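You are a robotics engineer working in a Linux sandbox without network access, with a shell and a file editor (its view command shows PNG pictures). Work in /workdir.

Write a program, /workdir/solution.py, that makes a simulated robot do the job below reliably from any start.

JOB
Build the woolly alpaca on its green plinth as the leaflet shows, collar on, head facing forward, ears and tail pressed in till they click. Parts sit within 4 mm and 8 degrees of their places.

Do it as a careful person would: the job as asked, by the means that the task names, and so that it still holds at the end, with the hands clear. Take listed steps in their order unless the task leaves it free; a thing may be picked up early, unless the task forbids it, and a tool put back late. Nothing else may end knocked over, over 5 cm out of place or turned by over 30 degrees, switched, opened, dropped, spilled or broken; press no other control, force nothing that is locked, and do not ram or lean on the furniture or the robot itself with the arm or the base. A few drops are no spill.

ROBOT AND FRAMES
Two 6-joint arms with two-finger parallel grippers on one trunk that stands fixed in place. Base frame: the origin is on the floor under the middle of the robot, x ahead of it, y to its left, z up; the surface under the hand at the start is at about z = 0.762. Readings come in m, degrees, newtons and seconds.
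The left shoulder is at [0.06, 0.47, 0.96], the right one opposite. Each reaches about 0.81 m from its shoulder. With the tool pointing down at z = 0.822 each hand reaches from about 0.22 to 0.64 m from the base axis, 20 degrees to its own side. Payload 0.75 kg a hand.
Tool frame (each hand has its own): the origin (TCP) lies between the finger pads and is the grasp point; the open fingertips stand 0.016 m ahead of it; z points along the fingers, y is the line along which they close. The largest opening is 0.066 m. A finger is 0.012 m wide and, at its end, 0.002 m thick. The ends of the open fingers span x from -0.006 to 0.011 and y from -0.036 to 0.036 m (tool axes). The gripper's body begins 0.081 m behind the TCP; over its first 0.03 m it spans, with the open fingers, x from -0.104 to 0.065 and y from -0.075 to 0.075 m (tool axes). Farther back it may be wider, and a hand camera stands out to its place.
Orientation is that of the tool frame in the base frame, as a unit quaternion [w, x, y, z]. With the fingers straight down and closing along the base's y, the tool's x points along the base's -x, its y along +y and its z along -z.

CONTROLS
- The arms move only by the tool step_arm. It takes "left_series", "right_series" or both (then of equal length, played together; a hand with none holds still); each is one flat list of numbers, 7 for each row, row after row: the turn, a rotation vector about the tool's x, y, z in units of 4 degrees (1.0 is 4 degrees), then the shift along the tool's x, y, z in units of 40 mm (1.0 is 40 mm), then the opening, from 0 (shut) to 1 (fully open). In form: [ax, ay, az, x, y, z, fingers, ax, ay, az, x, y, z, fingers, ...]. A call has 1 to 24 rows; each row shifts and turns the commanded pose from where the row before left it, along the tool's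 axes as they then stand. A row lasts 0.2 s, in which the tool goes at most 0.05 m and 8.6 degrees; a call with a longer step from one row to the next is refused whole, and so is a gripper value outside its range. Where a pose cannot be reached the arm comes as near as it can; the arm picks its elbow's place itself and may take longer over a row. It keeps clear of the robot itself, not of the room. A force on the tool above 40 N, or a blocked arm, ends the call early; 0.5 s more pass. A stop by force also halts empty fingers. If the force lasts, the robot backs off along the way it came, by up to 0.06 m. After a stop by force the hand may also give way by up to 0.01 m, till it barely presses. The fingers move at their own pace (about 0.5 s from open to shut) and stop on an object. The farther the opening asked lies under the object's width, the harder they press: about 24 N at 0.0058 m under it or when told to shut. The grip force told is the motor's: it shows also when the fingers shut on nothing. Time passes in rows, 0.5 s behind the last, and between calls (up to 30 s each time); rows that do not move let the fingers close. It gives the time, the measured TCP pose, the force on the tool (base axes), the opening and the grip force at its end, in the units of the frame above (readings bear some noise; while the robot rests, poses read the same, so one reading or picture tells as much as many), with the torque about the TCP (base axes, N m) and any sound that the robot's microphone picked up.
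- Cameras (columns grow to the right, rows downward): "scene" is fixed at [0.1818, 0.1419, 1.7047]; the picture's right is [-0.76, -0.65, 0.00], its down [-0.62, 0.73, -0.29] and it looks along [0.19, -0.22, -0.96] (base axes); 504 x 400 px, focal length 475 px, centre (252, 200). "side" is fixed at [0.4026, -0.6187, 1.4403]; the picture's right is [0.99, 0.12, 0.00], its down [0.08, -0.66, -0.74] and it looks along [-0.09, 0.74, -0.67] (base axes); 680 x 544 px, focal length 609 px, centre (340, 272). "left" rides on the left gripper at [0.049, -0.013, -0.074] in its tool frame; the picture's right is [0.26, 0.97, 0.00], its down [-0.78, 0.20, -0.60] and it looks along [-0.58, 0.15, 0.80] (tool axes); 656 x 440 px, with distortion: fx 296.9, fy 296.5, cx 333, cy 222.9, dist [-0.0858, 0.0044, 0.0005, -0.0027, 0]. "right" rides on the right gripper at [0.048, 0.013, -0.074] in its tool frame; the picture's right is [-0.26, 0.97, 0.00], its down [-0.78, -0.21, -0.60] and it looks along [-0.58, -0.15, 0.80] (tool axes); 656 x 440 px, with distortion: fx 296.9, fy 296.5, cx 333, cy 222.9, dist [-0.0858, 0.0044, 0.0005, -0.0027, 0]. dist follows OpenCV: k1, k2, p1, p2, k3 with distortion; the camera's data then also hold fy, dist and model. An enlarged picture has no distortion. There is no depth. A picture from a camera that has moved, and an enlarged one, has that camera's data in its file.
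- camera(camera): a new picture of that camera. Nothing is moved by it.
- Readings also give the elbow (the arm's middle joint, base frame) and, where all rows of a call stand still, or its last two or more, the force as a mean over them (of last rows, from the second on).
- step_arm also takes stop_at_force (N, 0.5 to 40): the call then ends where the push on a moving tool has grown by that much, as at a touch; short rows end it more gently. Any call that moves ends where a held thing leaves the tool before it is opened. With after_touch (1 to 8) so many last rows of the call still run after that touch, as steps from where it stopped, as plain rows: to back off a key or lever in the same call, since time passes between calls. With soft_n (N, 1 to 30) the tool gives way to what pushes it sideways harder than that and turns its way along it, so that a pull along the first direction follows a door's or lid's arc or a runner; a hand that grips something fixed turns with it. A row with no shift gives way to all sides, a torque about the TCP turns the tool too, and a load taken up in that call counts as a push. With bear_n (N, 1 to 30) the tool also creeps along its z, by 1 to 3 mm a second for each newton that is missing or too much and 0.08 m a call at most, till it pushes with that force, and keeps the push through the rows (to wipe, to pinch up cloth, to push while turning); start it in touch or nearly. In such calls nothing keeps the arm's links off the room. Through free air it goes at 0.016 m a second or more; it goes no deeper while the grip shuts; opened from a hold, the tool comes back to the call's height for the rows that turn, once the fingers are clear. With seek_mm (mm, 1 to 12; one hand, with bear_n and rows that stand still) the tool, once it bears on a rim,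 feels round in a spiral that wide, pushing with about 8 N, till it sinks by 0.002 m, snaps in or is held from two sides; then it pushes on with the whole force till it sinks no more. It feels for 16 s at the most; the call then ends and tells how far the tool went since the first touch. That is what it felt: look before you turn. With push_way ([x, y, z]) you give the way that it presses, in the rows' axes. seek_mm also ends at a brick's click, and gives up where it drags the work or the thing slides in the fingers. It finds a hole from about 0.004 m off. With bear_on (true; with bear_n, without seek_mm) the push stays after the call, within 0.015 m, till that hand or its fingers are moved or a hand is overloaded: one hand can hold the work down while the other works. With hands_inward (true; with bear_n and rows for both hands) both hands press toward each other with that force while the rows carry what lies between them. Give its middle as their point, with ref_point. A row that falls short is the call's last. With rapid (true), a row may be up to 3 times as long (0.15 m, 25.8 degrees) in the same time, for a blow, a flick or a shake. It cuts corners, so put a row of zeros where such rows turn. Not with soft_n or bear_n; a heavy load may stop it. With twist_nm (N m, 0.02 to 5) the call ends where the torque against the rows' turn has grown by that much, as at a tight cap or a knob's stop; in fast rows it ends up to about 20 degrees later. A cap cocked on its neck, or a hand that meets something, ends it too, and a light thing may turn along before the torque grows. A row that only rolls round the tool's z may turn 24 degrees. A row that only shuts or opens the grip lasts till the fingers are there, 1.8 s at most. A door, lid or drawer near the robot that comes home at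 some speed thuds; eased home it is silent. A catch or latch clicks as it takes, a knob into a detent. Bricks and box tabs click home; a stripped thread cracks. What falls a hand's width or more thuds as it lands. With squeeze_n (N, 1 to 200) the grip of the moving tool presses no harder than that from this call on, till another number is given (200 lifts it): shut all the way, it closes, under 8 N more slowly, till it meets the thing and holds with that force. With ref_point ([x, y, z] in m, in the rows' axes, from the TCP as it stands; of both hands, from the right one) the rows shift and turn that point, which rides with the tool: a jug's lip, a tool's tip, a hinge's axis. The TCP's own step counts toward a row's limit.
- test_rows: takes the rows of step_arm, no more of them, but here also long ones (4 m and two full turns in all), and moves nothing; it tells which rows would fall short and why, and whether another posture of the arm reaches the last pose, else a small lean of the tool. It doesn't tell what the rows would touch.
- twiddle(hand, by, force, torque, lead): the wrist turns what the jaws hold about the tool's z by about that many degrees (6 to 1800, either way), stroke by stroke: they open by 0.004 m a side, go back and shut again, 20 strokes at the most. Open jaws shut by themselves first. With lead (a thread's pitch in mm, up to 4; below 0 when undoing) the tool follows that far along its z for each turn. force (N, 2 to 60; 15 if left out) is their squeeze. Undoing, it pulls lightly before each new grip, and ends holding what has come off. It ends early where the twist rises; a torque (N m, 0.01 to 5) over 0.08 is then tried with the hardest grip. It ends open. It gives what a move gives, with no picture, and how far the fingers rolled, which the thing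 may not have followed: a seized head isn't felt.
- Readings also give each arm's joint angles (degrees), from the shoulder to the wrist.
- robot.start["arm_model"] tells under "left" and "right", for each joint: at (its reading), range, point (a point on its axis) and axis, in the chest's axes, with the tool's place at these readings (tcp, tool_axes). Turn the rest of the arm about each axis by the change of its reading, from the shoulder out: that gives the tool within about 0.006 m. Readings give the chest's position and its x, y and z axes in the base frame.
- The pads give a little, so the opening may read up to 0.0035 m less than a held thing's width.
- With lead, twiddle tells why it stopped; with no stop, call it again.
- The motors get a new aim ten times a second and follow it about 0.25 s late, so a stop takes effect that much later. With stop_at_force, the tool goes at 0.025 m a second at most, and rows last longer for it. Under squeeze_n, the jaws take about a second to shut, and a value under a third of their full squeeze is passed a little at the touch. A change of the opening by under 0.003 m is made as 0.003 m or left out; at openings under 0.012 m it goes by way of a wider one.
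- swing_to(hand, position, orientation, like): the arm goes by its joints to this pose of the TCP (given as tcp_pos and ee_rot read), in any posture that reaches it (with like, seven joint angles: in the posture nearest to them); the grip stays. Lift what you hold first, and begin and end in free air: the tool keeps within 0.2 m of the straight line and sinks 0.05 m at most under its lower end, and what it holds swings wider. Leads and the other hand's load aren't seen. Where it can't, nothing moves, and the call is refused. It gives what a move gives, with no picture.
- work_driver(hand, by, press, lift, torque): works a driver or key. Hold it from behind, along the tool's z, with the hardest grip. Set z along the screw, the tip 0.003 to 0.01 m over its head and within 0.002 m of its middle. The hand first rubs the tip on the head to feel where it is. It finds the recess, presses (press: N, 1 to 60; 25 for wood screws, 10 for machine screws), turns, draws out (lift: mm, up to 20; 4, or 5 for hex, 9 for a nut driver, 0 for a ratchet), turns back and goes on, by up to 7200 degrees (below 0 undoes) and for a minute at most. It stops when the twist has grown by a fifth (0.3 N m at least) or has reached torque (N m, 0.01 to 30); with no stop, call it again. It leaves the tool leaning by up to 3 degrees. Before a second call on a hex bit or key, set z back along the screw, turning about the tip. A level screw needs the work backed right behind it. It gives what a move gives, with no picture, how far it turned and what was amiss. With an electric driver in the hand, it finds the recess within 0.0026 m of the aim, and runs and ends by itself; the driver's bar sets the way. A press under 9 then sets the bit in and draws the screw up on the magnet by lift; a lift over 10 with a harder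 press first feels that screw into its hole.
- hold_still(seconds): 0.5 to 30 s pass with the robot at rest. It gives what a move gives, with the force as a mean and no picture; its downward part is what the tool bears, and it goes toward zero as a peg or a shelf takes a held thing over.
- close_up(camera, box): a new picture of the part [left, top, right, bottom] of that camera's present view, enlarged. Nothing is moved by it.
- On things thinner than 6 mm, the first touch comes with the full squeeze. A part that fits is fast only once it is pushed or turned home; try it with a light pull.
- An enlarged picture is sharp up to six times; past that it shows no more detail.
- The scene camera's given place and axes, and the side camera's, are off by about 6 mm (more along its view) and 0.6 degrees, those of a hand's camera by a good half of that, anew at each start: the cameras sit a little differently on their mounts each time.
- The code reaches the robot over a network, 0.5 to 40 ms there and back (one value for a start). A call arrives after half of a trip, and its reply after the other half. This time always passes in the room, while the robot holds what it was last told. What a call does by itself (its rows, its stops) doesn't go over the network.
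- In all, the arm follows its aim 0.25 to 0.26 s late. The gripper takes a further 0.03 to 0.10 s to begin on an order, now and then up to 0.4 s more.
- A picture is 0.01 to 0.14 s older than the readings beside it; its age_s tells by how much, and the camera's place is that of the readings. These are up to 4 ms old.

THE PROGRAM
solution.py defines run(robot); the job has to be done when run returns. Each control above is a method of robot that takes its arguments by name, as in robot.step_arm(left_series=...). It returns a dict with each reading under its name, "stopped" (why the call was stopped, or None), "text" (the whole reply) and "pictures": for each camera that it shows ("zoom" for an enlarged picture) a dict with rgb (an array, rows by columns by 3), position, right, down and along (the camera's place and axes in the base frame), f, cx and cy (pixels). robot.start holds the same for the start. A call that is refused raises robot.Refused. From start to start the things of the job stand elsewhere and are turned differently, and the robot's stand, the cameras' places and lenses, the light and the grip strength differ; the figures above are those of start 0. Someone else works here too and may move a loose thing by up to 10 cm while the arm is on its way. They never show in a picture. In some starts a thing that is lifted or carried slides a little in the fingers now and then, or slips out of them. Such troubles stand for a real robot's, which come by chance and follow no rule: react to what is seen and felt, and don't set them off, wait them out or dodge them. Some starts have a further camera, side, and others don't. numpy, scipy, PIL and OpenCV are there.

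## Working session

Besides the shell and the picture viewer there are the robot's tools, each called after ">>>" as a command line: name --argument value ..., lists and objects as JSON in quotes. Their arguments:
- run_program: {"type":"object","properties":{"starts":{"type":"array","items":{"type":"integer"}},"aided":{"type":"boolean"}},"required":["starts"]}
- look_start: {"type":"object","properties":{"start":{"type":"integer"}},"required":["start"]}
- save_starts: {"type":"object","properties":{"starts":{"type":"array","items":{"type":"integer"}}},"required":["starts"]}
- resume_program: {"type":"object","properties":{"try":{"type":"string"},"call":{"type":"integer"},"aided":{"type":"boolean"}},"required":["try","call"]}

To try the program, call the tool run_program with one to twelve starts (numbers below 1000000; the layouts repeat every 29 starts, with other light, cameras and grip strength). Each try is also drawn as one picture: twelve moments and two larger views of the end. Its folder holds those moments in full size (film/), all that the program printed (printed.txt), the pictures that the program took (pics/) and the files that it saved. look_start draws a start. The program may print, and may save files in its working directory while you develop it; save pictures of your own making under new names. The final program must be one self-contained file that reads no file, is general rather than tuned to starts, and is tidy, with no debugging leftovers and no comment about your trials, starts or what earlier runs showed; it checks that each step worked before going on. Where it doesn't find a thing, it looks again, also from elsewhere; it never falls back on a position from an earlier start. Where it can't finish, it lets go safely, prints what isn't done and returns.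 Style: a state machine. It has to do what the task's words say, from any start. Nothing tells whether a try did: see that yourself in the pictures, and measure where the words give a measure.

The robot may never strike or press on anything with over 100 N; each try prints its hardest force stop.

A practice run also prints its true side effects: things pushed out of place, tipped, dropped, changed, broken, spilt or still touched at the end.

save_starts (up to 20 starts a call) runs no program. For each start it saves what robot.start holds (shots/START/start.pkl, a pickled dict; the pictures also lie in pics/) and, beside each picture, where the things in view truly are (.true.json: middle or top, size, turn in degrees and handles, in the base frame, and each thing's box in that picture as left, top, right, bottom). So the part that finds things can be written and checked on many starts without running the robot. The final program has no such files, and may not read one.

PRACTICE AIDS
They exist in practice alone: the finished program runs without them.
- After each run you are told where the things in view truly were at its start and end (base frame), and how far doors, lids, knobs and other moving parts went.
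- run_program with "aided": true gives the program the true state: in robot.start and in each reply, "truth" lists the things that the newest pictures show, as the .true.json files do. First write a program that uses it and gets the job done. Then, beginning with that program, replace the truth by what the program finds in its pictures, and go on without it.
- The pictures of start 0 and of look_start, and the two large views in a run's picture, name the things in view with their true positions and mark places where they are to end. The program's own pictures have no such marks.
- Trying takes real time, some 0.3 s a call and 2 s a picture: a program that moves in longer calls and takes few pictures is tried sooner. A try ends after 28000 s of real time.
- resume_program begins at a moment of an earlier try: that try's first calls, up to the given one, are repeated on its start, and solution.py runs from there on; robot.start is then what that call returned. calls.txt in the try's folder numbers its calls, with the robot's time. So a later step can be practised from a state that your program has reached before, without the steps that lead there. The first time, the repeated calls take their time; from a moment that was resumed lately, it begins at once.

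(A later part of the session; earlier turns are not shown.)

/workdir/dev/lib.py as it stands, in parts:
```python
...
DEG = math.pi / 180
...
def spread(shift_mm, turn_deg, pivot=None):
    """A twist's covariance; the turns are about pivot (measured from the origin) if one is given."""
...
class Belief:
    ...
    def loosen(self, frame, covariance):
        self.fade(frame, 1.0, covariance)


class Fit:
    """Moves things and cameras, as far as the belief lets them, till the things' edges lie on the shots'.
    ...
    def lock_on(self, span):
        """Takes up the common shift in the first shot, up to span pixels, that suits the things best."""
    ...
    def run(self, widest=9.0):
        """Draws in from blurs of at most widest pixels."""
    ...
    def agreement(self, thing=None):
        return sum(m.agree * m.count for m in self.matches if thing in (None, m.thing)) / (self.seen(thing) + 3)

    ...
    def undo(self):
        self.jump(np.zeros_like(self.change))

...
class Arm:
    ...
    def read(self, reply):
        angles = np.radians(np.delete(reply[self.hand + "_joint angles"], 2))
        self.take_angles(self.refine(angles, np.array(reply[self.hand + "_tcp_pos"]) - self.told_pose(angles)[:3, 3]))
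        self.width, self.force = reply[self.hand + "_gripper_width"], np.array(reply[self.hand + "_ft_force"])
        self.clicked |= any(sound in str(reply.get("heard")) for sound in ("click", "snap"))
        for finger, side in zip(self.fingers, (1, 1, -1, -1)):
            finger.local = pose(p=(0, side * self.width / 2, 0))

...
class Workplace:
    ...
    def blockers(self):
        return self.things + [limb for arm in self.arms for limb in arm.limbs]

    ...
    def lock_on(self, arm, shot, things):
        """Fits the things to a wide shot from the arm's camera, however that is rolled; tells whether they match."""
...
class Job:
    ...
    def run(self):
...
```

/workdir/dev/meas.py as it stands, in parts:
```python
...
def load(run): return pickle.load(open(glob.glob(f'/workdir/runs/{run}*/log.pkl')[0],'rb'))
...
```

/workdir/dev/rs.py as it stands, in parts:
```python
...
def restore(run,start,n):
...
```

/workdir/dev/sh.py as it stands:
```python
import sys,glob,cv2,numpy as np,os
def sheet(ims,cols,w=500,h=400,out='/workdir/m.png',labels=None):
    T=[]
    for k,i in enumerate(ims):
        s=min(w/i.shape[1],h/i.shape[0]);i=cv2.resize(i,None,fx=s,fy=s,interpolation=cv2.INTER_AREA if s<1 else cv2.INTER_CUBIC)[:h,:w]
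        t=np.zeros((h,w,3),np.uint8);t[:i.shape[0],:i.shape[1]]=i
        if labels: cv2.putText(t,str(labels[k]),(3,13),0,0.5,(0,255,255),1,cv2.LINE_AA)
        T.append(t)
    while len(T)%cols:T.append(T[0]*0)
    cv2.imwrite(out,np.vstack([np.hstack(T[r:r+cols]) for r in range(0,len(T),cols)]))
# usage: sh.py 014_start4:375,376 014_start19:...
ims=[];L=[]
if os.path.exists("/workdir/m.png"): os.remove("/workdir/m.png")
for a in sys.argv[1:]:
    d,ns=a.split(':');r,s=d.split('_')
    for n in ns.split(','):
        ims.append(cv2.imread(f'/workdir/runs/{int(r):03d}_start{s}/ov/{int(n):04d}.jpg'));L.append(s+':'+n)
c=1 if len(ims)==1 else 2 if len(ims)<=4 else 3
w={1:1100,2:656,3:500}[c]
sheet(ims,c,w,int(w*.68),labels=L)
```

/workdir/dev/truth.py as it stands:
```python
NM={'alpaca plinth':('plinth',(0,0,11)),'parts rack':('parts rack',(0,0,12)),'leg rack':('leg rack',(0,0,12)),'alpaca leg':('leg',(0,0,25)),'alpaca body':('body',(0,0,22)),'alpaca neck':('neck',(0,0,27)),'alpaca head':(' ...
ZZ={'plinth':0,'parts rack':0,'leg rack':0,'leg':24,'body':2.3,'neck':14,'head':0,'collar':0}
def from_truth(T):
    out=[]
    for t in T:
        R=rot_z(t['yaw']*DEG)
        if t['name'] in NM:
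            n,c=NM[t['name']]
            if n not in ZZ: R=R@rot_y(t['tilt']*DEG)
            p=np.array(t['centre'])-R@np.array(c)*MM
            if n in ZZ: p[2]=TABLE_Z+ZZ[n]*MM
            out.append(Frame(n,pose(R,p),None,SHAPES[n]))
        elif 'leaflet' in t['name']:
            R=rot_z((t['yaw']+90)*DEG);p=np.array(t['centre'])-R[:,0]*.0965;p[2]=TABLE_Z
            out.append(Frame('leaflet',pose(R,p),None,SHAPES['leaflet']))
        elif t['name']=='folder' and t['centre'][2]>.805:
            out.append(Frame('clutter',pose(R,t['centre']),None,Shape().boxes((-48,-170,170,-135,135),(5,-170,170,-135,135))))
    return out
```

```bash
cd /workdir && python3 dev/sh.py 18_12:768,770,783,487; python3 - <<'E'
import cv2
a=cv2.imread('/workdir/runs/018_start12/ov/0783.jpg');print(a.shape)
E
cat src/b_vision.py
```

```text
(1600, 2016, 3)


# ----------------------------------------------------------------------------------------------
# Fitting shapes to pictures
# ----------------------------------------------------------------------------------------------

Samples = namedtuple("Samples", "points tangents cues tolerances")
SHAPE_ERROR = spread(0.12, 0.2)


def project(lens, T, points):
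    """Pixels and depths of points (base frame) for a camera at T."""
    local = (np.reshape(points, (-1, 3)) - T[:3, 3]) @ T[:3, :3]
    flat = local[:, :2] / np.maximum(local[:, 2:], 1e-3)
    if "dist" in lens:
        k1, k2, p1, p2 = lens["dist"][:4]
        x, y = flat.T
        r2 = np.minimum(x * x + y * y, 3.0)
        gain = 1 + k1 * r2 + k2 * r2 * r2
        flat = np.c_[x * gain + 2 * p1 * x * y + p2 * (r2 + 2 * x * x),
                     y * gain + 2 * p2 * x * y + p1 * (r2 + 2 * y * y)]
    return flat * (lens["f"], lens.get("fy", lens["f"])) + (lens["cx"] - 0.5, lens["cy"] - 0.5), local[:, 2]


def edge_field(colours):
    """For each pixel, how much of an edge it is (0 to 200), and in which of 16 directions."""
    dx, dy = (cv2.Sobel(colours, cv2.CV_32F, *order, scale=0.125) for order in ((1, 0), (0, 1)))
    xx, xy, yy, total = (cv2.transform(v, np.ones((1, 3), np.float32)) for v in (dx * dx, dx * dy, dy * dy, colours))
    size, angle = cv2.cartToPolar(xx - yy, 2 * xy)
    size, level = np.sqrt(size), cv2.blur(total, (7, 7)) / 1.73 + 40
    strength = np.clip(((size - 0.6 * cv2.blur(size, (9, 9))) / level - 0.003) / 0.012, 0, 1)
    return np.array([strength * 200, angle * (8 / math.pi) % 16], np.uint8)


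class Shot:
    """One picture, with the frame of the camera that took it."""

    def __init__(self, picture, camera):
        self.camera, self.rgb = camera, np.ascontiguousarray(picture["rgb"])
        self.lens, self.focal = {k: v for k, v in picture.items() if k != "rgb"}, picture["f"]
        self.size = np.array(self.rgb.shape[1::-1])
        self.smooth = cv2.GaussianBlur(self.rgb.astype(np.float32), (0, 0), 0.9)

    def project(self, points):
        return project(self.lens, self.camera.world, points)

    def shows(self, points, margin=3):
        pixels, depth = self.project(points)
        return (depth > 0.02) & (pixels > margin).all(1) & (pixels < self.size - 1 - margin).all(1)

    def colours(self, pixels):
        grid = np.asarray(pixels, np.float32)
        return cv2.remap(self.smooth, grid, None, cv2.INTER_LINEAR, borderMode=cv2.BORDER_REPLICATE)

    @cached_property
    def edge_maps(self):
        """At half size, how plainly an edge runs in each of eight directions."""
        strength, sector = np.concatenate([edge_field(self.smooth[max(top - 8, 0):top + 208])[:, 8 * (top > 0):][:, :200]
                                           for top in range(0, self.size[1], 200)], axis=1)
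        maps = []
        for k in range(8):
            gain = np.zeros(256, np.uint8)
            gain[(2 * k + np.arange(-2, 2)) % 16] = 170, 255, 255, 170
            found = cv2.dilate(cv2.multiply(strength, cv2.LUT(sector, gain), scale=1 / 255), np.ones((3, 3)))
            maps.append(cv2.GaussianBlur(cv2.resize(found, None, fx=0.5, fy=0.5, interpolation=cv2.INTER_AREA),
                                         (0, 0), 0.7))
        clutter = (np.sum(maps, axis=0, dtype=np.uint16) // 12).astype(np.uint8)
        return np.array([cv2.subtract(found, clutter) for found in maps])

    @cached_property
    def tint_maps(self):
        """At half size, where the picture is white, wooden, green and red. The wood tells the colour cast."""
        logs = np.log(cv2.resize(self.smooth, None, fx=0.5, fy=0.5, interpolation=cv2.INTER_AREA) + 4)
        level, red, blue = logs[..., 1], logs[..., 0] - logs[..., 1], logs[..., 2] - logs[..., 1]
        wood = (red > 0.06) & (red < 0.45) & (blue - red < -0.35)
        if wood.mean() > 0.05:
            red, blue = red + 0.21 - np.median(red[wood]), blue - 0.33 - np.median(blue[wood])
        bright = level > (np.median(level[wood]) if wood.any() else 4.8) - 0.25
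        return 200 * np.array([(np.abs(red) < 0.25) & (blue - red > -0.25) & bright,
                               (red > 0.05) & (red < 0.5) & (blue - red < -0.38),
                               (red < -0.2) & (blue < -0.15), red > 0.6], np.uint8)

    def on_level(self, pixels, z):
        """The points at height z that an undistorted picture shows at the pixels."""
        C = self.camera.world
        flat = (np.reshape(pixels, (-1, 2)) + 0.5 - (self.lens["cx"], self.lens["cy"])) / self.focal
        rays = np.c_[flat, np.ones(len(flat))] @ C[:3, :3].T
        return C[:3, 3] + rays * ((z - C[2, 3]) / np.minimum(rays[:, 2:], -0.05))

    def normals(self, points, tangents):
        """Pixels of edge points, their depths, and the edges' normals in the picture."""
        pixels, depth = self.project(points)
        along = self.project(points + 1e-4 * tangents)[0] - pixels
        along /= np.maximum(np.linalg.norm(along, axis=1, keepdims=True), 1e-12)
        return pixels, depth, np.c_[-along[:, 1], along[:, 0]]


def edge_samples(shot, thing, solids, spacing=5.0, most=220, margin=3):
    """Points on the thing's edges that the shot should show, in the thing's own frame.

    Vague edges get fewer. The tangents run so that the normal in the picture points out of the outline."""
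    T, eye = thing.world, shot.camera.world[:3, 3]
    edges = thing.shape.edges
    to_eye = apply(inverse(T), eye) - edges[:, :3]
    to_eye /= np.linalg.norm(to_eye, axis=1, keepdims=True)
    first, second = (np.einsum("ij,ij->i", to_eye, edges[:, k:k + 3]) for k in (6, 9))
    rim = (first > 0) != (second > 0)
    seen = rim | ((edges[:, 12] > 0) & (np.minimum(first, second) > 0.12))
    edges, flip = edges[seen], (rim & (first > 0))[seen]
    span = edges[:, 3:6] - edges[:, :3]
    depth = max(norm(eye - T[:3, 3]), 0.04)
    lengths = np.linalg.norm(np.cross(span, to_eye[seen]), axis=1) * shot.focal / depth
    lengths *= np.minimum(0.45 * MM / edges[:, 14], 1)
    ends = np.cumsum(lengths)
    if not len(ends):
        return Samples(np.zeros((0, 3)), np.zeros((0, 3)), np.zeros(0, int), np.zeros(0))
    step = max(min(spacing, 1.1 * MM * shot.focal / depth), ends[-1] / (2 * most))
    marks = np.arange(step / 2, ends[-1], step)
    k = np.searchsorted(ends, marks)
    points = edges[k, 3:6] - span[k] * ((ends[k] - marks) / lengths[k])[:, None]
    tangents = span[k] / np.linalg.norm(span[k], axis=1, keepdims=True) * np.where(flip[k], -1, 1)[:, None]
    keep = np.nonzero(shot.shows(apply(T, points), margin))[0]
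    sunken = (edges[k[keep], 12] == 2) * np.sign(edges[k[keep], 8])
    lifted = apply(T, points[keep] + np.outer(sunken, UP) * 1.2 * MM)
    keep = keep[~solids.hide(lifted, eye)]
    if len(keep) > most:
        keep = keep[np.linspace(0, len(keep) - 1, most).astype(int)]
    return Samples(points[keep], tangents[keep], edges[k[keep], 13].astype(int), edges[k[keep], 14])


def edge_candidates(shot, pixels, normals, cues, reach, keep=4):
    """The strongest edges across each sample: their offsets in pixels and their merits (0 to 1)."""
    steps = np.arange(-reach - 2, reach + 3, dtype=np.float32)
    line = pixels[:, None] + steps[None, :, None] * normals[:, None]
    along = 1.3 * np.c_[normals[:, 1], -normals[:, 0]][:, None]
    before, middle, after = (shot.colours(line + k * along) for k in (-1, 0, 1))
    colour = (before + middle + after) / 3
    slope = (colour[:, 2:] - colour[:, :-2]) / 2
    colour = colour[:, 1:-1]
    level = np.sqrt((colour * colour).sum(2))
    size = np.sqrt((slope * slope).sum(2))
    aslant = np.sqrt(((after - before)[:, 1:-1] ** 2).sum(2)) / 2.6
    brighter = (slope * colour).sum(2) / (level + 1e-3)
    hue = np.sqrt(np.maximum(size * size - brighter * brighter, 0))
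    strength = np.choose(cues[:, None], [np.hypot(size, 2 * hue), 5 * hue, brighter]) * (aslant < 0.6 * size)
    strength = (strength / (level + 40))[:, 1:-1]
    low, peak, high = size[:, :-2], size[:, 1:-1], size[:, 2:]
    merit = np.where((peak > low) & (peak >= high), np.clip((strength - 0.008) / 0.04, 0, None), 0)
    offsets = steps[2:-2] + 0.5 * (low - high) / np.minimum(low - 2 * peak + high, -1e-6)
    best = np.argsort(-merit, axis=1)[:, :keep]
    merit = np.take_along_axis(merit, best, 1)
    return np.take_along_axis(offsets, best, 1), merit / (0.5 + merit)


def direction_bins(normals):
    return np.round(np.arctan2(normals[:, 1], normals[:, 0]) * (8 / math.pi)).astype(int) % 8


def slide(maps, layers, pixels, low, high):
    """The mean of maps[layer] at the pixels (half size), for each shift from low to high."""
    height, width = maps.shape[1:]
    total = np.zeros((high[1] - low[1] + 1, high[0] - low[0] + 1), np.uint16)
    for layer, (x, y) in zip(layers, (np.round(pixels / 2 - 0.25).astype(int) + low).tolist()):
        x0, y0, x1, y1 = max(x, 0), max(y, 0), min(x + total.shape[1], width), min(y + total.shape[0], height)
        if x0 < x1 and y0 < y1:
            total[y0 - y:y1 - y, x0 - x:x1 - x] += maps[layer, y0:y1, x0:x1]
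    return total.astype(np.float32) / (200 * max(len(pixels), 1))


class Match:
    """The samples of one thing in one shot, with the edges found near them."""

    def __init__(self, shot, thing, solids):
        self.shot, self.thing = shot, thing
        self.samples = edge_samples(shot, thing, solids)
        self.count = len(self.samples.points)
        T = thing.world
        self.pixels, depth, self.normals = shot.normals(apply(T, self.samples.points),
                                                        self.samples.tangents @ T[:3, :3].T)
        self.sigma = np.hypot(0.4, self.samples.tolerances * shot.focal / np.maximum(depth, 0.02))
        self.offsets = self.merits = None
        self.agree, self.blur = 0.0, 0.5

    def search(self, reach):
        self.offsets, self.merits = edge_candidates(self.shot, self.pixels, self.normals, self.samples.cues, reach)

    def jacobian(self):
        """How far each sample has moved across its edge, and how it moves with a twist of the thing."""
        T, C = self.thing.world, self.shot.camera.world
        points = apply(T, self.samples.points)
        pixels, depth = self.shot.project(points)
        across = self.normals @ C[:3, :2].T
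        slant = np.einsum("ij,ij->i", across, points - C[:3, 3]) / depth
        gradient = (across - slant[:, None] * C[:3, 2]) * (self.shot.focal / depth)[:, None]
        moved = np.einsum("ij,ij->i", pixels - self.pixels, self.normals)
        return moved, np.hstack([gradient, np.cross(points - T[:3, 3], gradient)])

    def pull(self):
        """Information and gradient for a twist of the thing; each sample is drawn to the edges near it."""
        moved, jacobian = self.jacobian()
        gaps = self.offsets - moved[:, None]
        draw = self.merits * np.exp(-0.5 * (gaps / np.hypot(1.5 * self.sigma, self.blur)[:, None]) ** 2)
        total = draw.sum(1)
        self.agree = float(np.mean(np.minimum(total / 0.3, 1)))
        weights = min(0.3, 14 / self.count) / (total + 0.08) / (self.sigma ** 2 + 0.25 * self.blur ** 2)
        information = jacobian.T @ (jacobian * (weights * total)[:, None])
        soften = np.linalg.inv(np.eye(6) + information @ SHAPE_ERROR)
        return soften @ information, soften @ (jacobian.T @ (weights * (draw * gaps).sum(1)))


class Belief:
    """The joint uncertainty of all frames whose place is estimated."""

    def __init__(self):
        self.slots, self.covariance = {}, np.zeros((0, 0))

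    def restart(self, frame, covariance):
        if frame not in self.slots:
            self.slots[frame] = np.arange(6) + len(self.covariance)
            self.covariance = np.pad(self.covariance, (0, 6))
        self.fade(frame, 0.0, covariance)

    def fade(self, frame, keep, covariance):
        """Keeps that share of the frame's error, and adds a new one."""
        slot = self.slots[frame]
        self.covariance[slot] *= keep
        self.covariance[:, slot] *= keep
        self.covariance[np.ix_(slot, slot)] += covariance

    def loosen(self, frame, covariance):
        self.fade(frame, 1.0, covariance)


class Fit:
    """Moves things and cameras, as far as the belief lets them, till the things' edges lie on the shots'.

    It ends by keep(), which the belief learns from, or by undo()."""

    def __init__(self, belief, shots, things, blockers, only=None):
        self.belief, self.shots, self.things, self.blockers = belief, shots, things, blockers
        chains = [f for leaf in things + [s.camera for s in shots] for f in leaf.chain()]
        self.frames = only or [f for f in dict.fromkeys(chains) if f in belief.slots]
        self.states = [f.state() for f in self.frames]
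        self.slots = np.concatenate([belief.slots[f] for f in self.frames])
        self.prior = belief.covariance[np.ix_(self.slots, self.slots)]
        self.change = np.zeros(len(self.slots))
        self.information, self.drive = np.zeros_like(self.prior), np.zeros_like(self.change)
        self.matches = []

    def jump(self, change):
        self.change = change
        for k, (frame, state) in enumerate(zip(self.frames, self.states)):
            frame.displace(state, change[6 * k:6 * k + 6])

    def resume(self):
        """Goes on from wherever the frames have been put meanwhile."""
        self.change = np.concatenate([f.change_from(state) for f, state in zip(self.frames, self.states)])
        return self

    def sample(self):
        solids = Solids(self.blockers)
        self.matches = [m for m in (Match(s, t, solids) for s in self.shots for t in self.things) if m.count >= 5]
        for match in self.matches:
            moved, moving, origin = match.thing.chain(), match.shot.camera.chain(), match.thing.world[:3, 3]
            signs = [(f in moved) - (f in moving) for f in self.frames]
            match.lever = np.hstack([sign * f.lever(origin) if sign else np.zeros((6, 6))
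                                     for f, sign in zip(self.frames, signs)])

    def step(self, gain=1.0):
        self.information = np.zeros_like(self.prior)
        gradient = np.zeros_like(self.change)
        for match in self.matches:
            information, pull = match.pull()
            self.information += gain * match.lever.T @ information @ match.lever
            gradient += gain * match.lever.T @ pull
        self.drive = np.linalg.solve(np.eye(len(gradient)) + self.information @ self.prior,
                                     gradient + self.information @ self.change)
        self.jump(self.prior @ self.drive)

    def doubt(self, match):
        """How far, in pixels, the match's edges may be from where the belief had them."""
        jacobian = match.jacobian()[1]
        return math.sqrt(np.mean(np.sum(jacobian @ (match.lever @ self.prior @ match.lever.T) * jacobian, axis=1)))

    def lock_on(self, span):
        """Takes up the common shift in the first shot, up to span pixels, that suits the things best."""
        self.sample()
        self.matches = [m for m in self.matches if m.shot is self.shots[0]]
        if not self.matches:
            return self
        pixels, normals = np.vstack([m.pixels for m in self.matches]), np.vstack([m.normals for m in self.matches])
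        some, half = slice(None, None, 1 + len(pixels) // 300), int(span / 2) + 1
        score = slide(self.shots[0].edge_maps, direction_bins(normals[some]), pixels[some], (-half,) * 2, (half,) * 2)
        steps = np.arange(-half, half + 1) / half
        shift = 2.0 * (np.array(cv2.minMaxLoc(score * (1 - 0.15 * np.add.outer(steps ** 2, steps ** 2)))[3]) - half)
        for match in self.matches:
            match.offsets, match.merits, match.blur = (match.normals @ shift)[:, None], np.ones((match.count, 1)), 1e3
        self.step(1e5)
        return self

    def run(self, widest=9.0):
        """Draws in from blurs of at most widest pixels."""
        self.sample()
        blurs = {(m.shot, m.thing): min(max(self.doubt(m), 1.5), widest) for m in self.matches}
        while True:
            last = max(blurs.values(), default=0) <= 2.0
            for match in self.matches:
                match.blur = blurs.get((match.shot, match.thing), 1.5)
                match.search(int(2 * match.blur + 2))
            for _ in range(4 if last else 3):
                self.step()
                for match in self.matches:
                    match.blur = max(0.68 * match.blur, 0.5)
            if last:
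                return self
            blurs = {key: max(0.36 * blur, 1.5) for key, blur in blurs.items()}
            self.sample()

    def seen(self, thing=None):
        return sum(m.count for m in self.matches if thing in (None, m.thing))

    def agreement(self, thing=None):
        return sum(m.agree * m.count for m in self.matches if thing in (None, m.thing)) / (self.seen(thing) + 3)

    def strain(self):
        """The squared distance from the belief, in standard deviations."""
        return float(self.change @ self.drive)

    def undo(self):
        self.jump(np.zeros_like(self.change))

    def keep(self):
        belief = self.belief
        shared = belief.covariance[:, self.slots]
        change = shared @ self.drive
        for frame, slot in belief.slots.items():
            if frame not in self.frames:
                frame.displace(frame.state(), change[slot])
        gain = np.linalg.solve(np.eye(len(self.slots)) + self.information @ self.prior, self.information)
        covariance = belief.covariance - shared @ gain @ shared.T
        belief.covariance = (covariance + covariance.T) / 2
```

View /workdir/m.png

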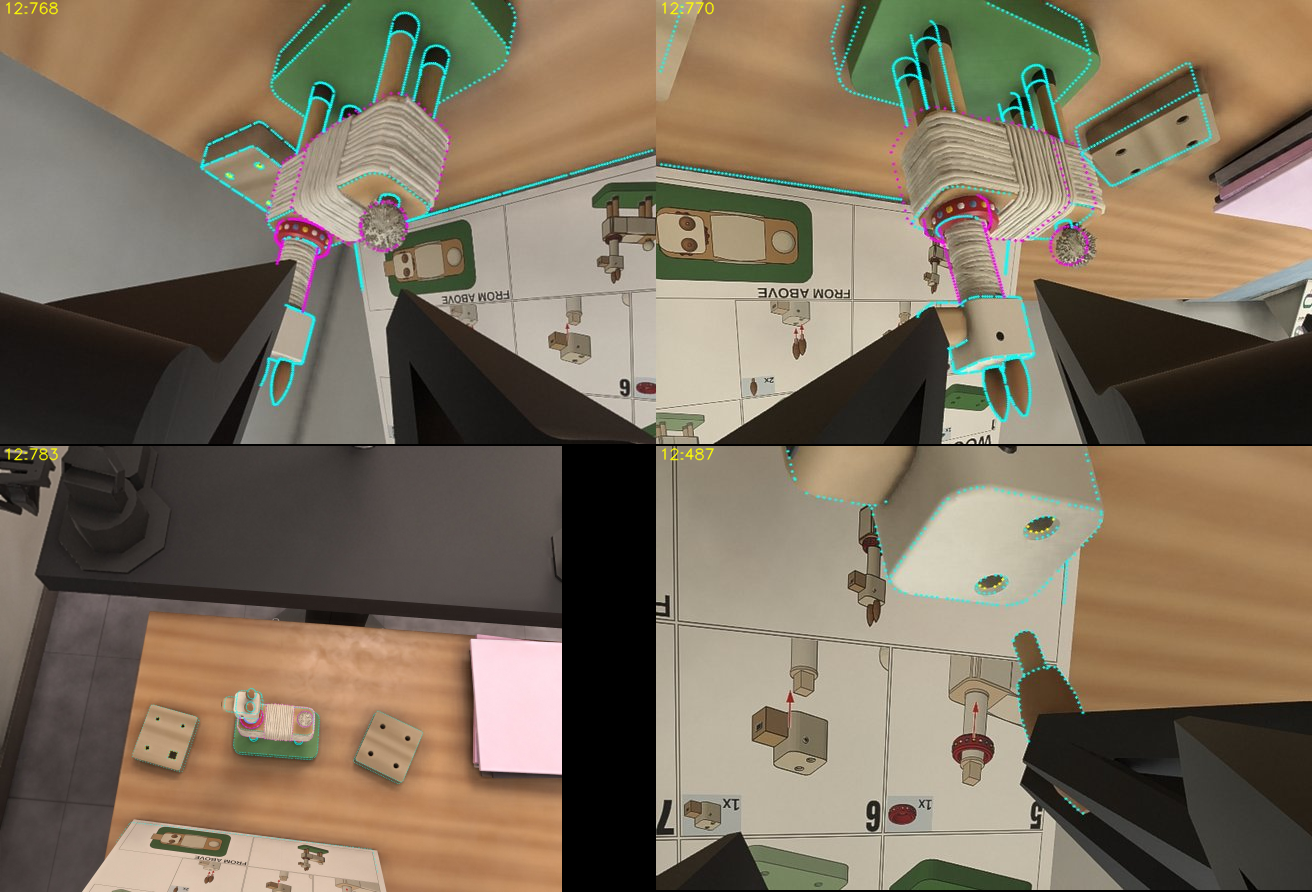

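```bash
cd /workdir && grep -h "" /dev/null; for d in runs/01[78]_start*; do grep -E "study .* (plinth|leg rack|parts rack|body)=0\.[0-4]" $d/trace.txt | sed "s|^|${d:5} |" | cut -c1-150; done | head -60; echo; for d in runs/01[5678]_start*; do grep -E -A40 "PLAN .* to (table|edge)" $d/trace.txt | grep -E "PLAN|grip 0.00|RECOVER" | awk '/PLAN.*to (table|edge)/{if(s)print s; s=$0; c=0; next} /PLAN/{if(s)print s; s=""; next} {if(s&&c<2){s=s" "$0;c++}} END{if(s)print s}' | sed "s|^|${d:5} |" | cut -c1-170; done
```

```text
017_start2 [268] study [267, 268] *plinth=0.91 *body=0.85 parts rack=0.49 [ 0.   0.1  0.  -0.  -0.   0. ] [ 0.4 -0.8 -0.2 -0.2 -0.6  0.1] 0.2s
017_start2 [271] study [270, 271] *plinth=0.92 *body=0.86 parts rack=0.16 [ 0.  0.  0. -0.  0. -0.] [-0.1 -0.1 -0.1 -0.  -0.  -0. ] 0.2s
017_start20 [319] study [319] body=0.43 *neck=0.88 [-0.   0.2 -0.   0.  -0.  -0.1] 0.1s
017_start20 [557] study [557] leg rack=0.40 0.0s
017_start20 [625] study [625] leg rack=0.46 0.0s
017_start21 [46] study [46] plinth=0.02 *ear=0.70 [ 0.2  1.   0.  -0.  -0.   1.1] 0.2s
017_start21 [49] study [49] plinth=0.01 *ear=0.83 [-1.6  0.5  0.  -0.   0.  -1.6] 0.1s
017_start6 [396] study [396] parts rack=0.46 *head=0.88 [-0.4 -0.7 -0.1 -0.2  0.3  0.2] 0.0s
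017_start9 [195] study [194, 195] *plinth=0.86 parts rack=0.36 *leg=0.81 [-0. -0. -0. -0.  0.  0.] [-0.   0.  -0.2  0.1 -0.  -0. ] 0.2s
018_start10 [384] study [384] plinth=0.33 *collar=0.97 [ 0.4  0.4  0.9  0.5 -0.5  0. ] 0.1s
018_start11 [366] study [365, 366] *plinth=0.94 body=0.35 *leg=0.81 [0. 0. 0. 0. 0. 0.] [-0.4 -0.1  1.9 -0.2 -0.2  0. ] 0.2s
018_start11 [398] study [397, 398] *plinth=0.92 body=0.46 *leg=0.85 [ 0. -0.  0.  0. -0.  0.] [-0.1  0.2 -0.2 -0.   0.   0.2] 0.1s
018_start12 [770] study [768, 770] *plinth=0.72 leg rack=0.04 leg=0.23 [-0.2 -0.2 -0.1 -0.  -0.1  0.3] 2.4s
018_start12 [788] study [788] leg rack=0.23 0.0s
018_start12 [813] study [813] plinth=0.40 0.0s
018_start12 [831] study [831] leg rack=0.32 0.1s
018_start12 [873] study [873] leg rack=0.16 0.1s
018_start20 [555] study [555] plinth=0.48 *ear=0.75 [ 0.4 -1.6  0.  -0.   0.   2.5] 0.2s

015_start0 [266] PLAN tail right to table [400. 100. 769.] tilt -84 open 47 w 25 2.9s [281] grip 0.00 22.40
015_start0 [432] PLAN head left to table [351.  52. 762.] tilt 15 open 56 w 34 0.8s [444] grip 0.00 33.30
015_start1 [270] PLAN tail right to table [346.  -4. 769.] tilt 82 open 34 w 25 3.6s [279] grip 0.00 22.30
015_start2 [401] PLAN head right to table [ 528. -101.  762.] tilt 8 open 56 w 34 0.5s [411] grip 0.00 33.30
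015_start2 [430] PLAN head right to table [ 528. -101.  762.] tilt 8 open 56 w 34 0.5s [441] grip 0.00 33.30
015_start2 [458] PLAN head right to table [ 528. -101.  762.] tilt 8 open 56 w 34 0.5s [471] grip 0.00 33.30
015_start2 [488] PLAN ear right to table [ 467. -120.  768.] tilt 82 open 21 w 12 1.6s [496] grip 0.00 10.80
015_start2 [532] PLAN ear right to table [ 467. -120.  768.] tilt 82 open 21 w 12 1.0s
015_start3 [433] PLAN head right to table [ 532. -109.  762.] tilt 8 open 56 w 34 0.5s [444] grip 0.00 33.20
016_start0 [255] PLAN tail right to table [422.  97. 769.] tilt 45 open 47 w 25 8.6s [267] == RECOVER
016_start0 [285] PLAN tail right to table [424.  90. 769.] tilt -48 open 47 w 25 7.0s
016_start0 [288] PLAN tail right to table [422.  97. 769.] tilt -48 open 47 w 25 8.3s [293] == RECOVER
016_start0 [457] PLAN head left to table [351.  42. 762.] tilt 15 open 56 w 34 2.7s [469] grip 0.00 33.30
016_start1 [254] PLAN tail right to table [367.  12. 769.] tilt 76 open 39 w 25 10.3s [270] grip 0.00 24.90
016_start2 [513] PLAN head right to table [ 529. -202.  762.] tilt 8 open 56 w 34 2.3s [524] grip 0.00 33.30
016_start5 [280] PLAN tail right to table [404.  64. 769.] tilt -56 open 47 w 25 6.0s [291] grip 0.00 25.00
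016_start9 [352] PLAN ear right to table [ 337. -190.  768.] tilt 90 open 34 w 12 2.6s
016_start9 [356] PLAN ear right to table [ 337. -193.  768.] tilt -90 open 45 w 40 5.5s [365] grip 0.00 38.70
017_start14 [252] PLAN neck left to table [390. 140. 776.] tilt 23 open 46 w 24 10.1s [266] grip 0.00 22.00
017_start2 [43] PLAN ear left to table [280.  13. 768.] tilt 114 open 33 w 11 21.9s
017_start2 [220] PLAN ear right to table [280.  13. 768.] tilt 90 open 34 w 12 18.0s [229] grip 0.00 10.50
017_start2 [432] PLAN head right to table [ 301. -102.  762.] tilt 15 open 56 w 34 2.7s [441] grip 0.00 33.30
017_start20 [42] PLAN ear left to table [350.  73. 768.] tilt -84 open 54 w 40 19.1s
017_start20 [405] PLAN head right to table [341. -42. 762.] tilt 23 open 48 w 34 1.7s [417] grip 0.00 33.40
017_start21 [44] PLAN ear left to table [ 370. -123.  768.] tilt -60 open 17 w 12 14.4s
017_start21 [491] PLAN ear right to table [371. -86. 768.] tilt 89 open 62 w 40 4.9s [502] grip 0.00 38.60
017_start21 [578] PLAN ear right to table [ 360. -153.  768.] tilt 89 open 62 w 40 4.2s
017_start26 [43] PLAN collar left to table [320. -60. 762.] tilt 38 open 60 w 38 16.2s [53] grip 0.00 35.70
017_start26 [514] PLAN ear right to table [493. -67. 768.] tilt 90 open 62 w 40 5.9s [524] grip 0.00 38.20
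017_start6 [469] PLAN ear right to table [ 459. -163.  768.] tilt -87 open 62 w 40 8.6s [484] grip 0.00 38.40
017_start8 [43] PLAN head left to table [ 319. -159.  762.] tilt 45 open 56 w 34 14.6s [56] grip 0.00 33.20
017_start9 [332] PLAN ear right to table [ 337. -190.  768.] tilt -90 open 62 w 40 6.2s [343] grip 0.00 7.40 [344] == RECOVER
017_start9 [513] PLAN ear left to table [337. 103. 768.] tilt 102 open 33 w 11 6.8s [530] grip 0.00 10.90
018_start10 [427] PLAN head left to table [281.  92. 762.] tilt 8 open 56 w 34 3.5s [436] grip 0.00 33.10
018_start12 [391] PLAN head right to table [ 532. -179.  762.] tilt 18 open 66 w 55 2.8s [401] grip 0.00 54.90
018_start13 [507] PLAN ear right to table [323. -59. 768.] tilt 114 open 16 w 11 6.0s
018_start13 [526] PLAN ear right to table [333. -99. 768.] tilt 114 open 16 w 11 8.0s
018_start13 [544] PLAN ear right to table [ 333. -109.  768.] tilt 114 open 16 w 11 6.4s
018_start13 [562] PLAN ear right to table [ 333. -109.  768.] tilt 114 open 16 w 11 6.2s
018_start13 [580] PLAN ear right to table [ 333. -109.  768.] tilt 114 open 16 w 11 5.0s
018_start14 [409] PLAN head right to table [369.  47. 762.] tilt 23 open 56 w 34 1.6s [423] grip 0.00 33.00
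018_start14 [537] PLAN ear left to table [399.  49. 768.] tilt -92 open 62 w 40 3.9s
018_start14 [541] PLAN ear left to table [399.  49. 768.] tilt -94 open 62 w 40 5.3s [554] grip 0.00 38.50
018_start20 [42] PLAN ear left to table [350.  74. 768.] tilt -84 open 62 w 40 18.1s [54] grip 0.00 0.00 [55] == RECOVER
018_start20 [74] PLAN ear right to table [350.  73. 768.] tilt 60 open 16 w 11 19.0s
018_start20 [424] PLAN head right to table [351. -62. 762.] tilt 23 open 48 w 34 2.1s [436] grip 0.00 33.40
018_start21 [44] PLAN ear left to table [ 370. -126.  768.] tilt -60 open 17 w 12 16.3s [60] grip 0.00 11.00
018_start21 [531] PLAN ear right to table [ 357. -156.  768.] tilt 89 open 62 w 40 5.2s [543] grip 0.00 38.60
018_start26 [43] PLAN collar left to table [320. -59. 762.] tilt 38 open 60 w 38 13.9s [56] grip 0.00 35.90
018_start26 [523] PLAN ear right to table [493. -65. 768.] tilt 90 open 62 w 40 4.5s [532] grip 0.00 38.40
```

```bash
cd /workdir && cat dev/meas.py | head -40; cat > /tmp/a.py <<'E'
exec(open('/workdir/dev/rs.py').read())
job,w,shots,tg=restore(18,12,768)
arm=w.arms[1];print(arm.hand,np.degrees(arm.angles),np.degrees(arm.linkage.errors))
s=shots[1]
print(s.lens.get('age_s'))
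things=[t for t in w.things if t.name not in('leaflet','clutter')]
w.belief.loosen(arm.tool,spread(4,2))
fit=Fit(w.belief,[s],things,w.blockers(),[arm.tool])
fit.lock_on(60);fit.run(6);print(fit.agreement(),fit.change/U,[(t.name,round(fit.agreement(t),2)) for t in things])
fit.undo()
w.belief.loosen(arm.linkage,np.eye(6)*(2*DEG)**2)
fit=Fit(w.belief,[s],things,w.blockers(),[arm.linkage])
fit.lock_on(60);fit.run(6);print(fit.agreement(),fit.change/DEG)
L=load('018_start12')
for i in range(765,772): print(i+1,L[i][0],L[i][2].get('clock'),L[i][2].get('right_joint angles'),L[i][2].get('right_ft_force'))
E
python3 /tmp/a.py
```

```text
import sys,pickle,glob;sys.path+=["/workdir","/workdir/dev"]
exec(compile(''.join(open(f).read() for f in sorted(glob.glob('/workdir/src/*.py'))),'/workdir/dev/lib.py','exec'))
np.set_printoptions(precision=2,suppress=True,linewidth=200)
def camT(p):
    R=np.array([p['right'],p['down'],p['along']]).T;U,_,V=np.linalg.svd(R);return pose(U@V,p['position'])
def load(run): return pickle.load(open(glob.glob(f'/workdir/runs/{run}*/log.pkl')[0],'rb'))
def overlay(shot,things,blockers,sc=2,crop=True,matches=None):
    im=cv2.resize(shot.rgb[:,:,::-1],None,fx=sc,fy=sc,interpolation=cv2.INTER_CUBIC).copy();U=[]
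    for t in things:
        s=edge_samples(shot,t,Solids(blockers),3,600)
        if not len(s.points): continue
        u,_,n=shot.normals(apply(t.world,s.points),s.tangents@t.world[:3,:3].T);u=(u+.5)*sc-.5;U.append(u)
        for a,b,c in zip(u,n,s.cues):
            cv2.circle(im,tuple(int(x*16) for x in a),10,[(255,255,0),(255,0,255),(0,255,255)][c],-1,cv2.LINE_AA,4)
    if crop and U:
        U=np.vstack(U);lo=np.maximum(U.min(0)-25,0).astype(int);hi=(U.max(0)+25).astype(int);im=im[lo[1]:hi[1],lo[0]:hi[0]]
    return im
def sheet(ims,cols,w=500,h=400,out='/workdir/m.png',labels=None):
    T=[]
    for k,i in enumerate(ims):
        s=min(w/i.shape[1],h/i.shape[0]);i=cv2.resize(i,None,fx=s,fy=s,interpolation=cv2.INTER_AREA if s<1 else cv2.INTER_CUBIC)[:h,:w]
        t=np.zeros((h,w,3),np.uint8);t[:i.shape[0],:i.shape[1]]=i
        if labels: cv2.putText(t,str(labels[k]),(3,13),0,0.45,(0,255,255),1,cv2.LINE_AA)
        T.append(t)
    while len(T)%cols:T.append(T[0]*0)
    cv2.imwrite(out,np.vstack([np.hstack(T[r:r+cols]) for r in range(0,len(T),cols)]))
import os,json
if os.path.exists('/workdir/m.png'): os.remove('/workdir/m.png')
def loadpic(run,k):
    f=glob.glob(f'/workdir/runs/{run}*/pics/{k:03d}_*.png')[0];p={a:np.array(b) if isinstance(b,list) else b for a,b in json.load(open(f[:-3]+'json')).items()};p['rgb']=cv2.imread(f)[:,:,::-1];return p
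right [ 36.35 -30.8  145.22  26.75  18.79 -32.82] [-0.22 -0.74 -0.04  0.59  0.52  1.08]
0.108
0.8492337009747158 [ 0.55 -1.87 -0.11  1.02  0.3   0.19] [('plinth', 0.86), ('body', 0.71), ('leg rack', 0.78), ('parts rack', 0.92), ('head', 0.82), ('collar', 0.85), ('neck', 0.79), ('tail', 0.79), ('ear', 0.87), ('ear', 0.94), ('leg', 0.88), ('leg', 0.85), ('leg', 0.8), ('leg', 0.94)]
0.8560353828949085 [ 0.45 -0.06 -0.02 -3.98 -0.35  4.22]
766 close_up None None None
767 step_arm 763.0 [41.3, -4.9, 0.0, 135.3, -0.6, -33.5, -1.0] [1.5, 1.6, -3.4]
768 close_up None None None
769 step_arm 765.1 [36.3, -30.8, 0.0, 145.2, 26.8, 18.9, -32.8] [1.4, 2.0, -0.7]
770 close_up None None None
771 step_arm 770.5 [-11.5, -41.0, 0.0, 120.1, 0.2, 100.4, -11.3] [0.8, 0.8, -2.2]
772 step_arm 774.2 [-11.5, -41.0, 0.0, 119.9, 0.1, 100.5, -11.3] [0.4, -0.8, -1.6]
```

```bash
cd /workdir && rm -rf old/src_018 && cp -r src old/src_018 && cat dev/ed.py && cat src/f_search.py && cat dev/dry.py
```

```text
def sub(f,a,b,n=1):
    f='/workdir/'+f;s=open(f).read();assert s.count(a)>=1,(f,a);open(f,'w').write(s.replace(a,b) if n==0 else s.replace(a,b,n))
def between(f,a,b,new):
    f='/workdir/'+f;s=open(f).read();i=s.index(a);j=s.index(b,i) if b else len(s);open(f,'w').write(s[:i]+new+s[j:])
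A,B,C,D,E,F,G,H=['src/'+n+'.py' for n in 'a_geometry b_vision c_parts d_arm e_plan f_search g_senses h_job'.split()]


# ----------------------------------------------------------------------------------------------
# Searching pictures for things
# ----------------------------------------------------------------------------------------------

AREA = np.array([(0.17, -0.34), (0.72, 0.38)])
CELL = 0.15
SMALL, ROUND = ("ear", "tail"), ("ear", "tail", "leg", "collar")
FLAT = ("plinth", "leg rack", "parts rack", "collar")


def without_spin(thing, covariance):
    """The covariance, less the turn of a round part about its own axis, which no picture shows."""
    axis = np.concatenate([np.zeros(3), thing.local[:3, 2]]) * (thing.name in ROUND)
    keep = np.eye(6) - np.outer(axis, axis)
    return keep @ covariance @ keep


def raised(part):
    """How much higher an ear or the tail lies than it would on the bare table."""
    return apply(part.world, hub(part))[2] - TABLE_Z - HANDLING[part.name].width / 2 * MM


def lies_flat(part):
    """Whether an ear or the tail lies on the bare table as it usually does."""
    return raised(part) < 1.5 * MM and abs(angle_between(part.world[:3, 2], UP) / DEG - RESTS[part.name][0][1]) < 6


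def rest_doubt(thing, shift):
    """The uncertainty of a thing that has been seen at rest, to about shift millimetres."""
    pivot = thing.local[:3, :3] @ hub(thing)
    if thing.name in SMALL and lies_flat(thing):
        return spread((shift, shift, 0.25), (1, 1, 9), pivot)
    if thing.name in SMALL:
        return without_spin(thing, spread((shift, shift, 0.4 if raised(thing) < 1.5 * MM else 2), 9, pivot))
    if thing.local[2, 2] > 0.99:
        return spread((shift, shift, 0.15), (0.1, 0.1, 4 + 0.45 * shift * (thing.name == "neck")), pivot)
    roll = np.concatenate([np.zeros(3), thing.local[:3, 2]]) * 25 * DEG * (thing.name == "neck")
    return spread((shift, shift, 0.8), (1.5, 1.5, 5), pivot) + np.outer(roll, roll)


def bulk_of(thing):
    """Points well inside the thing's largest pieces."""
    largest = max(piece.radius for piece in thing.shape.pieces)
    return apply(thing.world, [piece.centre + 0.7 * (corner - piece.centre) for piece in thing.shape.pieces
                               if piece.radius > 0.9 * largest for corner in piece.facets[::4, 0]])


def is_plausible(part, others):
    """Whether a part lies in the work area, and not inside another thing."""
    spot = apply(part.world, hub(part))[:2]
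    return ((AREA[0] < spot).all() and (spot < AREA[1] - (0.04, 0)).all()
            and Solids(others).distances(bulk_of(part), MM).min() > -2.5 * MM)


def lift_clear(thing, solids, eye):
    """Draws a part toward the eye till its bulk lies on the solids, not in them; gives that twist."""
    bulk = bulk_of(thing)
    rises = np.outer(np.arange(0, 0.04, 0.002), unit(eye - bulk.mean(0)))
    rise = rises[np.argmax([solids.distances(bulk + rise, MM).min() > 0 for rise in rises])]
    thing.local = shifted(thing.local, rise)
    return np.concatenate([rise, np.zeros(3)])


def silhouette(shot, things, margin):
    """At half size, where the things are in the shot, with a margin of pixels."""
    mask = np.zeros(shot.tint_maps.shape[1:], np.uint8)
    for thing in things:
        for piece in thing.shape.pieces:
            pixels, depth = shot.project(apply(thing.world, piece.facets.reshape(-1, 3)))
            if (depth > 0.01).all():
                cv2.fillConvexPoly(mask, cv2.convexHull(np.clip(pixels / 2, -9999, 9999).astype(np.int32)), 1)
    return cv2.dilate(mask, np.ones((2 * margin + 1,) * 2)) > 0


def outline_in(shot, thing, solids, *sampling):
    """The direction bins and the pixels of the thing's edges in the shot."""
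    T, samples = thing.world, edge_samples(shot, thing, solids, *sampling)
    pixels, _, normals = shot.normals(apply(T, samples.points), samples.tangents @ T[:3, :3].T)
    return direction_bins(normals), pixels


class Search:
    """Slides the outline of a thing, with all that it carries, over what other things leave free of a shot."""

    def __init__(self, shot, family, others):
        self.shot, self.family, self.thing = shot, family, family[0]
        flat = [t for t in others if t.name in FLAT and self.thing.name in HANDLING]
        free = ~(silhouette(shot, [t for t in others if t not in flat], 1)
                 | silhouette(shot, [t for t in others if t.name == "clutter"], 9))
        self.edges, self.tints = shot.edge_maps * free, shot.tint_maps * free
        for thing in flat:
            for k, (x, y) in zip(*outline_in(shot, thing, Solids(others), 3, 900, 8)):
                self.edges[[k - 1, k, k - 7], int(y / 2) - 2:int(y / 2) + 3, int(x / 2) - 2:int(x / 2) + 3] = 0
        self.half = int(CELL * shot.focal / 4) + 2
        self.radius = np.linalg.norm(self.thing.shape.corners - hub(self.thing), axis=1).max()

    def merits(self, half, solids, most, margin):
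        """How well edges and tints suit the thing for each shift by up to half (at half size)."""
        span = (-half, -half), (half, half)
        outlines = [outline_in(self.shot, thing, solids, 5, most if thing is self.thing else most // 6, margin)
                    for thing in self.family]
        merit = slide(self.edges, *(np.concatenate(v) for v in zip(*outlines)), *span)
        points = np.vstack([apply(t.world, t.shape.swatches) for t in self.family])
        seen = self.shot.shows(points, margin) & ~solids.hide(points, self.shot.camera.world[:3, 3])
        if not seen.any():
            return merit, np.ones_like(merit)
        tints = np.concatenate([t.shape.tints for t in self.family])[seen]
        return merit, np.clip(2.5 * slide(self.tints, tints, self.shot.project(points[seen])[0], *span) - 0.4, 0.03, 1)

    def spots(self):
        """Places on the table, one for each cell of the shot that has edges and tints to offer."""
        step = 4 * self.half - 8
        for x in np.arange(step / 2, self.shot.size[0] + step / 2, step):
            for y in np.arange(step / 2, self.shot.size[1] + step / 2, step):
                spot = self.shot.on_level((x, y), TABLE_Z)[0]
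                reach = self.half + int(0.3 * self.radius * self.shot.focal / norm(spot - self.shot.camera.world[:3, 3]))
                rows, columns = (slice(max(int(v / 2) - reach, 0), int(v / 2) + reach) for v in (y, x))
                if ((spot[:2] > AREA[0] - 0.07).all() and (spot[:2] < AREA[1] + 0.07).all()
                        and np.count_nonzero(self.edges[:, rows, columns] > 90) > 25
                        and all(np.count_nonzero(self.tints[k, rows, columns]) > 25
                                for k in set(self.thing.shape.tints))):
                    yield spot

    def best_shift(self, guess):
        """The merit and the pose of the best place near the guess."""
        self.thing.local, shot = guess, self.shot
        edges, tints = self.merits(self.half, Solids(self.family), 60, -math.inf)
        _, merit, _, where = cv2.minMaxLoc(edges * tints)
        centre = apply(guess, hub(self.thing))
        moved = shot.on_level(shot.project(centre)[0] + 2 * (np.array(where) - self.half), centre[2])[0]
        return merit, shifted(guess, moved - centre)

    def guesses(self, rests, count, spots=None):
        """The most promising poses that differ from each other, and whether each is an unusual rest."""
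        found = []
        for spot in self.spots() if spots is None else spots:
            for k, (roll, pitch, period) in enumerate(rests):
                low, high = (-40, 40) if self.thing.name == "leaflet" else (0, period)
                for yaw in np.arange(low * DEG, high * DEG, 7 * MM / self.radius):
                    merit, T = self.best_shift(resting(self.thing, roll, pitch, yaw, spot))
                    found.append((merit * (0.9 if k else 1), T, k > 0))
        corners, kept = self.thing.shape.cloud(20), []
        for _, T, unusual in sorted(found, key=lambda option: -option[0]):
            if len(kept) < count and all(np.abs(apply(T - K, corners)).max() > 7 * MM for K, _ in kept):
                kept.append((T, unusual))
        return kept


def find_clutter(shot, known):
    """Blocks over what the shot doesn't show, and over large pale patches that no known thing accounts for."""
    level, table = TABLE_Z + 0.045, np.zeros(shot.tint_maps.shape[1:], np.uint8)
    corners = [(x, y, level) for x, y in ((0.19, -0.3), (0.8, -0.3), (0.8, 0.6), (0.19, 0.6))]
    cv2.fillConvexPoly(table, (shot.project(corners)[0] / 2).astype(np.int32), 1)
    pale = table * (shot.tint_maps[WHITE] > 0) * ~silhouette(shot, known, 12)
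    pale = cv2.morphologyEx(pale, cv2.MORPH_OPEN, np.ones((9, 9)))
    beside_wood = cv2.blur(shot.tint_maps[WOOD], (25, 25)) > 40
    patches = [2 * cv2.approxPolyDP(cv2.convexHull(contour), 3, True)
               for contour in cv2.findContours(pale, cv2.RETR_EXTERNAL, cv2.CHAIN_APPROX_NONE)[0]
               if beside_wood[contour[:, 0, 1], contour[:, 0, 0]].mean() > 0.15]
    for span in ((-0.3, 0.01), (0.99, 1.3)):
        strip = np.array([(span[0], -0.3), (span[1], -0.3), (span[1], 1.3), (span[0], 1.3)])
        patches += [strip * shot.size, strip[:, ::-1] * shot.size]
    blocks = []
    for rim in (shot.on_level(patch, level) for patch in patches):
        if len(rim) > 2 and cv2.contourArea(np.float32(rim[:, :2])) > 0.002:
            blocks.append(Frame("clutter", shape=Shape()))
            blocks[-1].shape.pieces.append(convex_piece(np.vstack([rim + 0.012 * UP, rim - 0.045 * UP])))
    return blocks
exec(open('/workdir/dev/rs.py').read())
def truth_of(n):
    T={}
    for c in ('scene','side','left','right'):
        f=f'/workdir/shots/{n}/pics/000_{c}.true.json'
        if os.path.exists(f):
            d=json.load(open(f));d=d if isinstance(d,list) else d.get('things',d)
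            for t in d: T[t['name'],tuple(t['centre'])]=t
    return list(T.values())
def world(n):
    job=Job(R0(n));w=job.place;fr=from_truth(truth_of(n));used=set()
    for t in w.kit:
        if t.name=='leg': w.lost.discard(t);continue
        f=[f for f in fr if f.name==t.name and f not in used]
        if not f: print('missing',t.name);continue
        used.add(f[0]);t.local=f[0].local;w.lost.discard(t)
    w.clutter=[f for f in fr if f.name=='clutter']
    for a in w.arms: a.set_angles(PARKED)
    w.calibrated=set(w.arms)
    return job,w
def dry(job,each=None):
    w=job.place;state=State.CHOOSE;out=[];t0=time.process_time()
    for k in range(200):
        if state is State.CHOOSE: state=job.choose()
        elif state is State.FORESEE: state=job.foresee();out.append('F') if state is State.REACH else 0
        elif state is State.EXAMINE: job.tries[job.part,'examined']+=1;state=State.CHOOSE;out.append('X')
        elif state is State.SURVEY: state=State.CHOOSE;out.append('S')
        elif state is State.REACH:
            p,s=job.part,job.setting;h=job.grasp.hold
            P=job.planner(p);c=P.try_grasp(job.arm,h,job.grasp.angles)[0]
            out.append('%s:%s%s%s%s'%(p.name,job.arm.hand[0],'>T' if s.seat.base is TABLE else '','(end)' if h.width==40 else '','[%.1f]'%c if c>1 else ''))
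            if s.seat.base is TABLE: p.parent,p.local=None,seat_pose(s.seat,s.turn)
            else: p.parent,p.local=s.seat.base,s.seat.local;job.seated[p]=s.seat
            if each: each(job,out)
            state=State.CHOOSE
        else: break
    return state,out,time.process_time()-t0
if __name__=='__main__' and len(sys.argv)>1:
    for n in map(int,sys.argv[1:]):
        job,w=world(n);s,o,t=dry(job);print(n,s.name,' '.join(o),'%.0fs'%t,flush=True)
```

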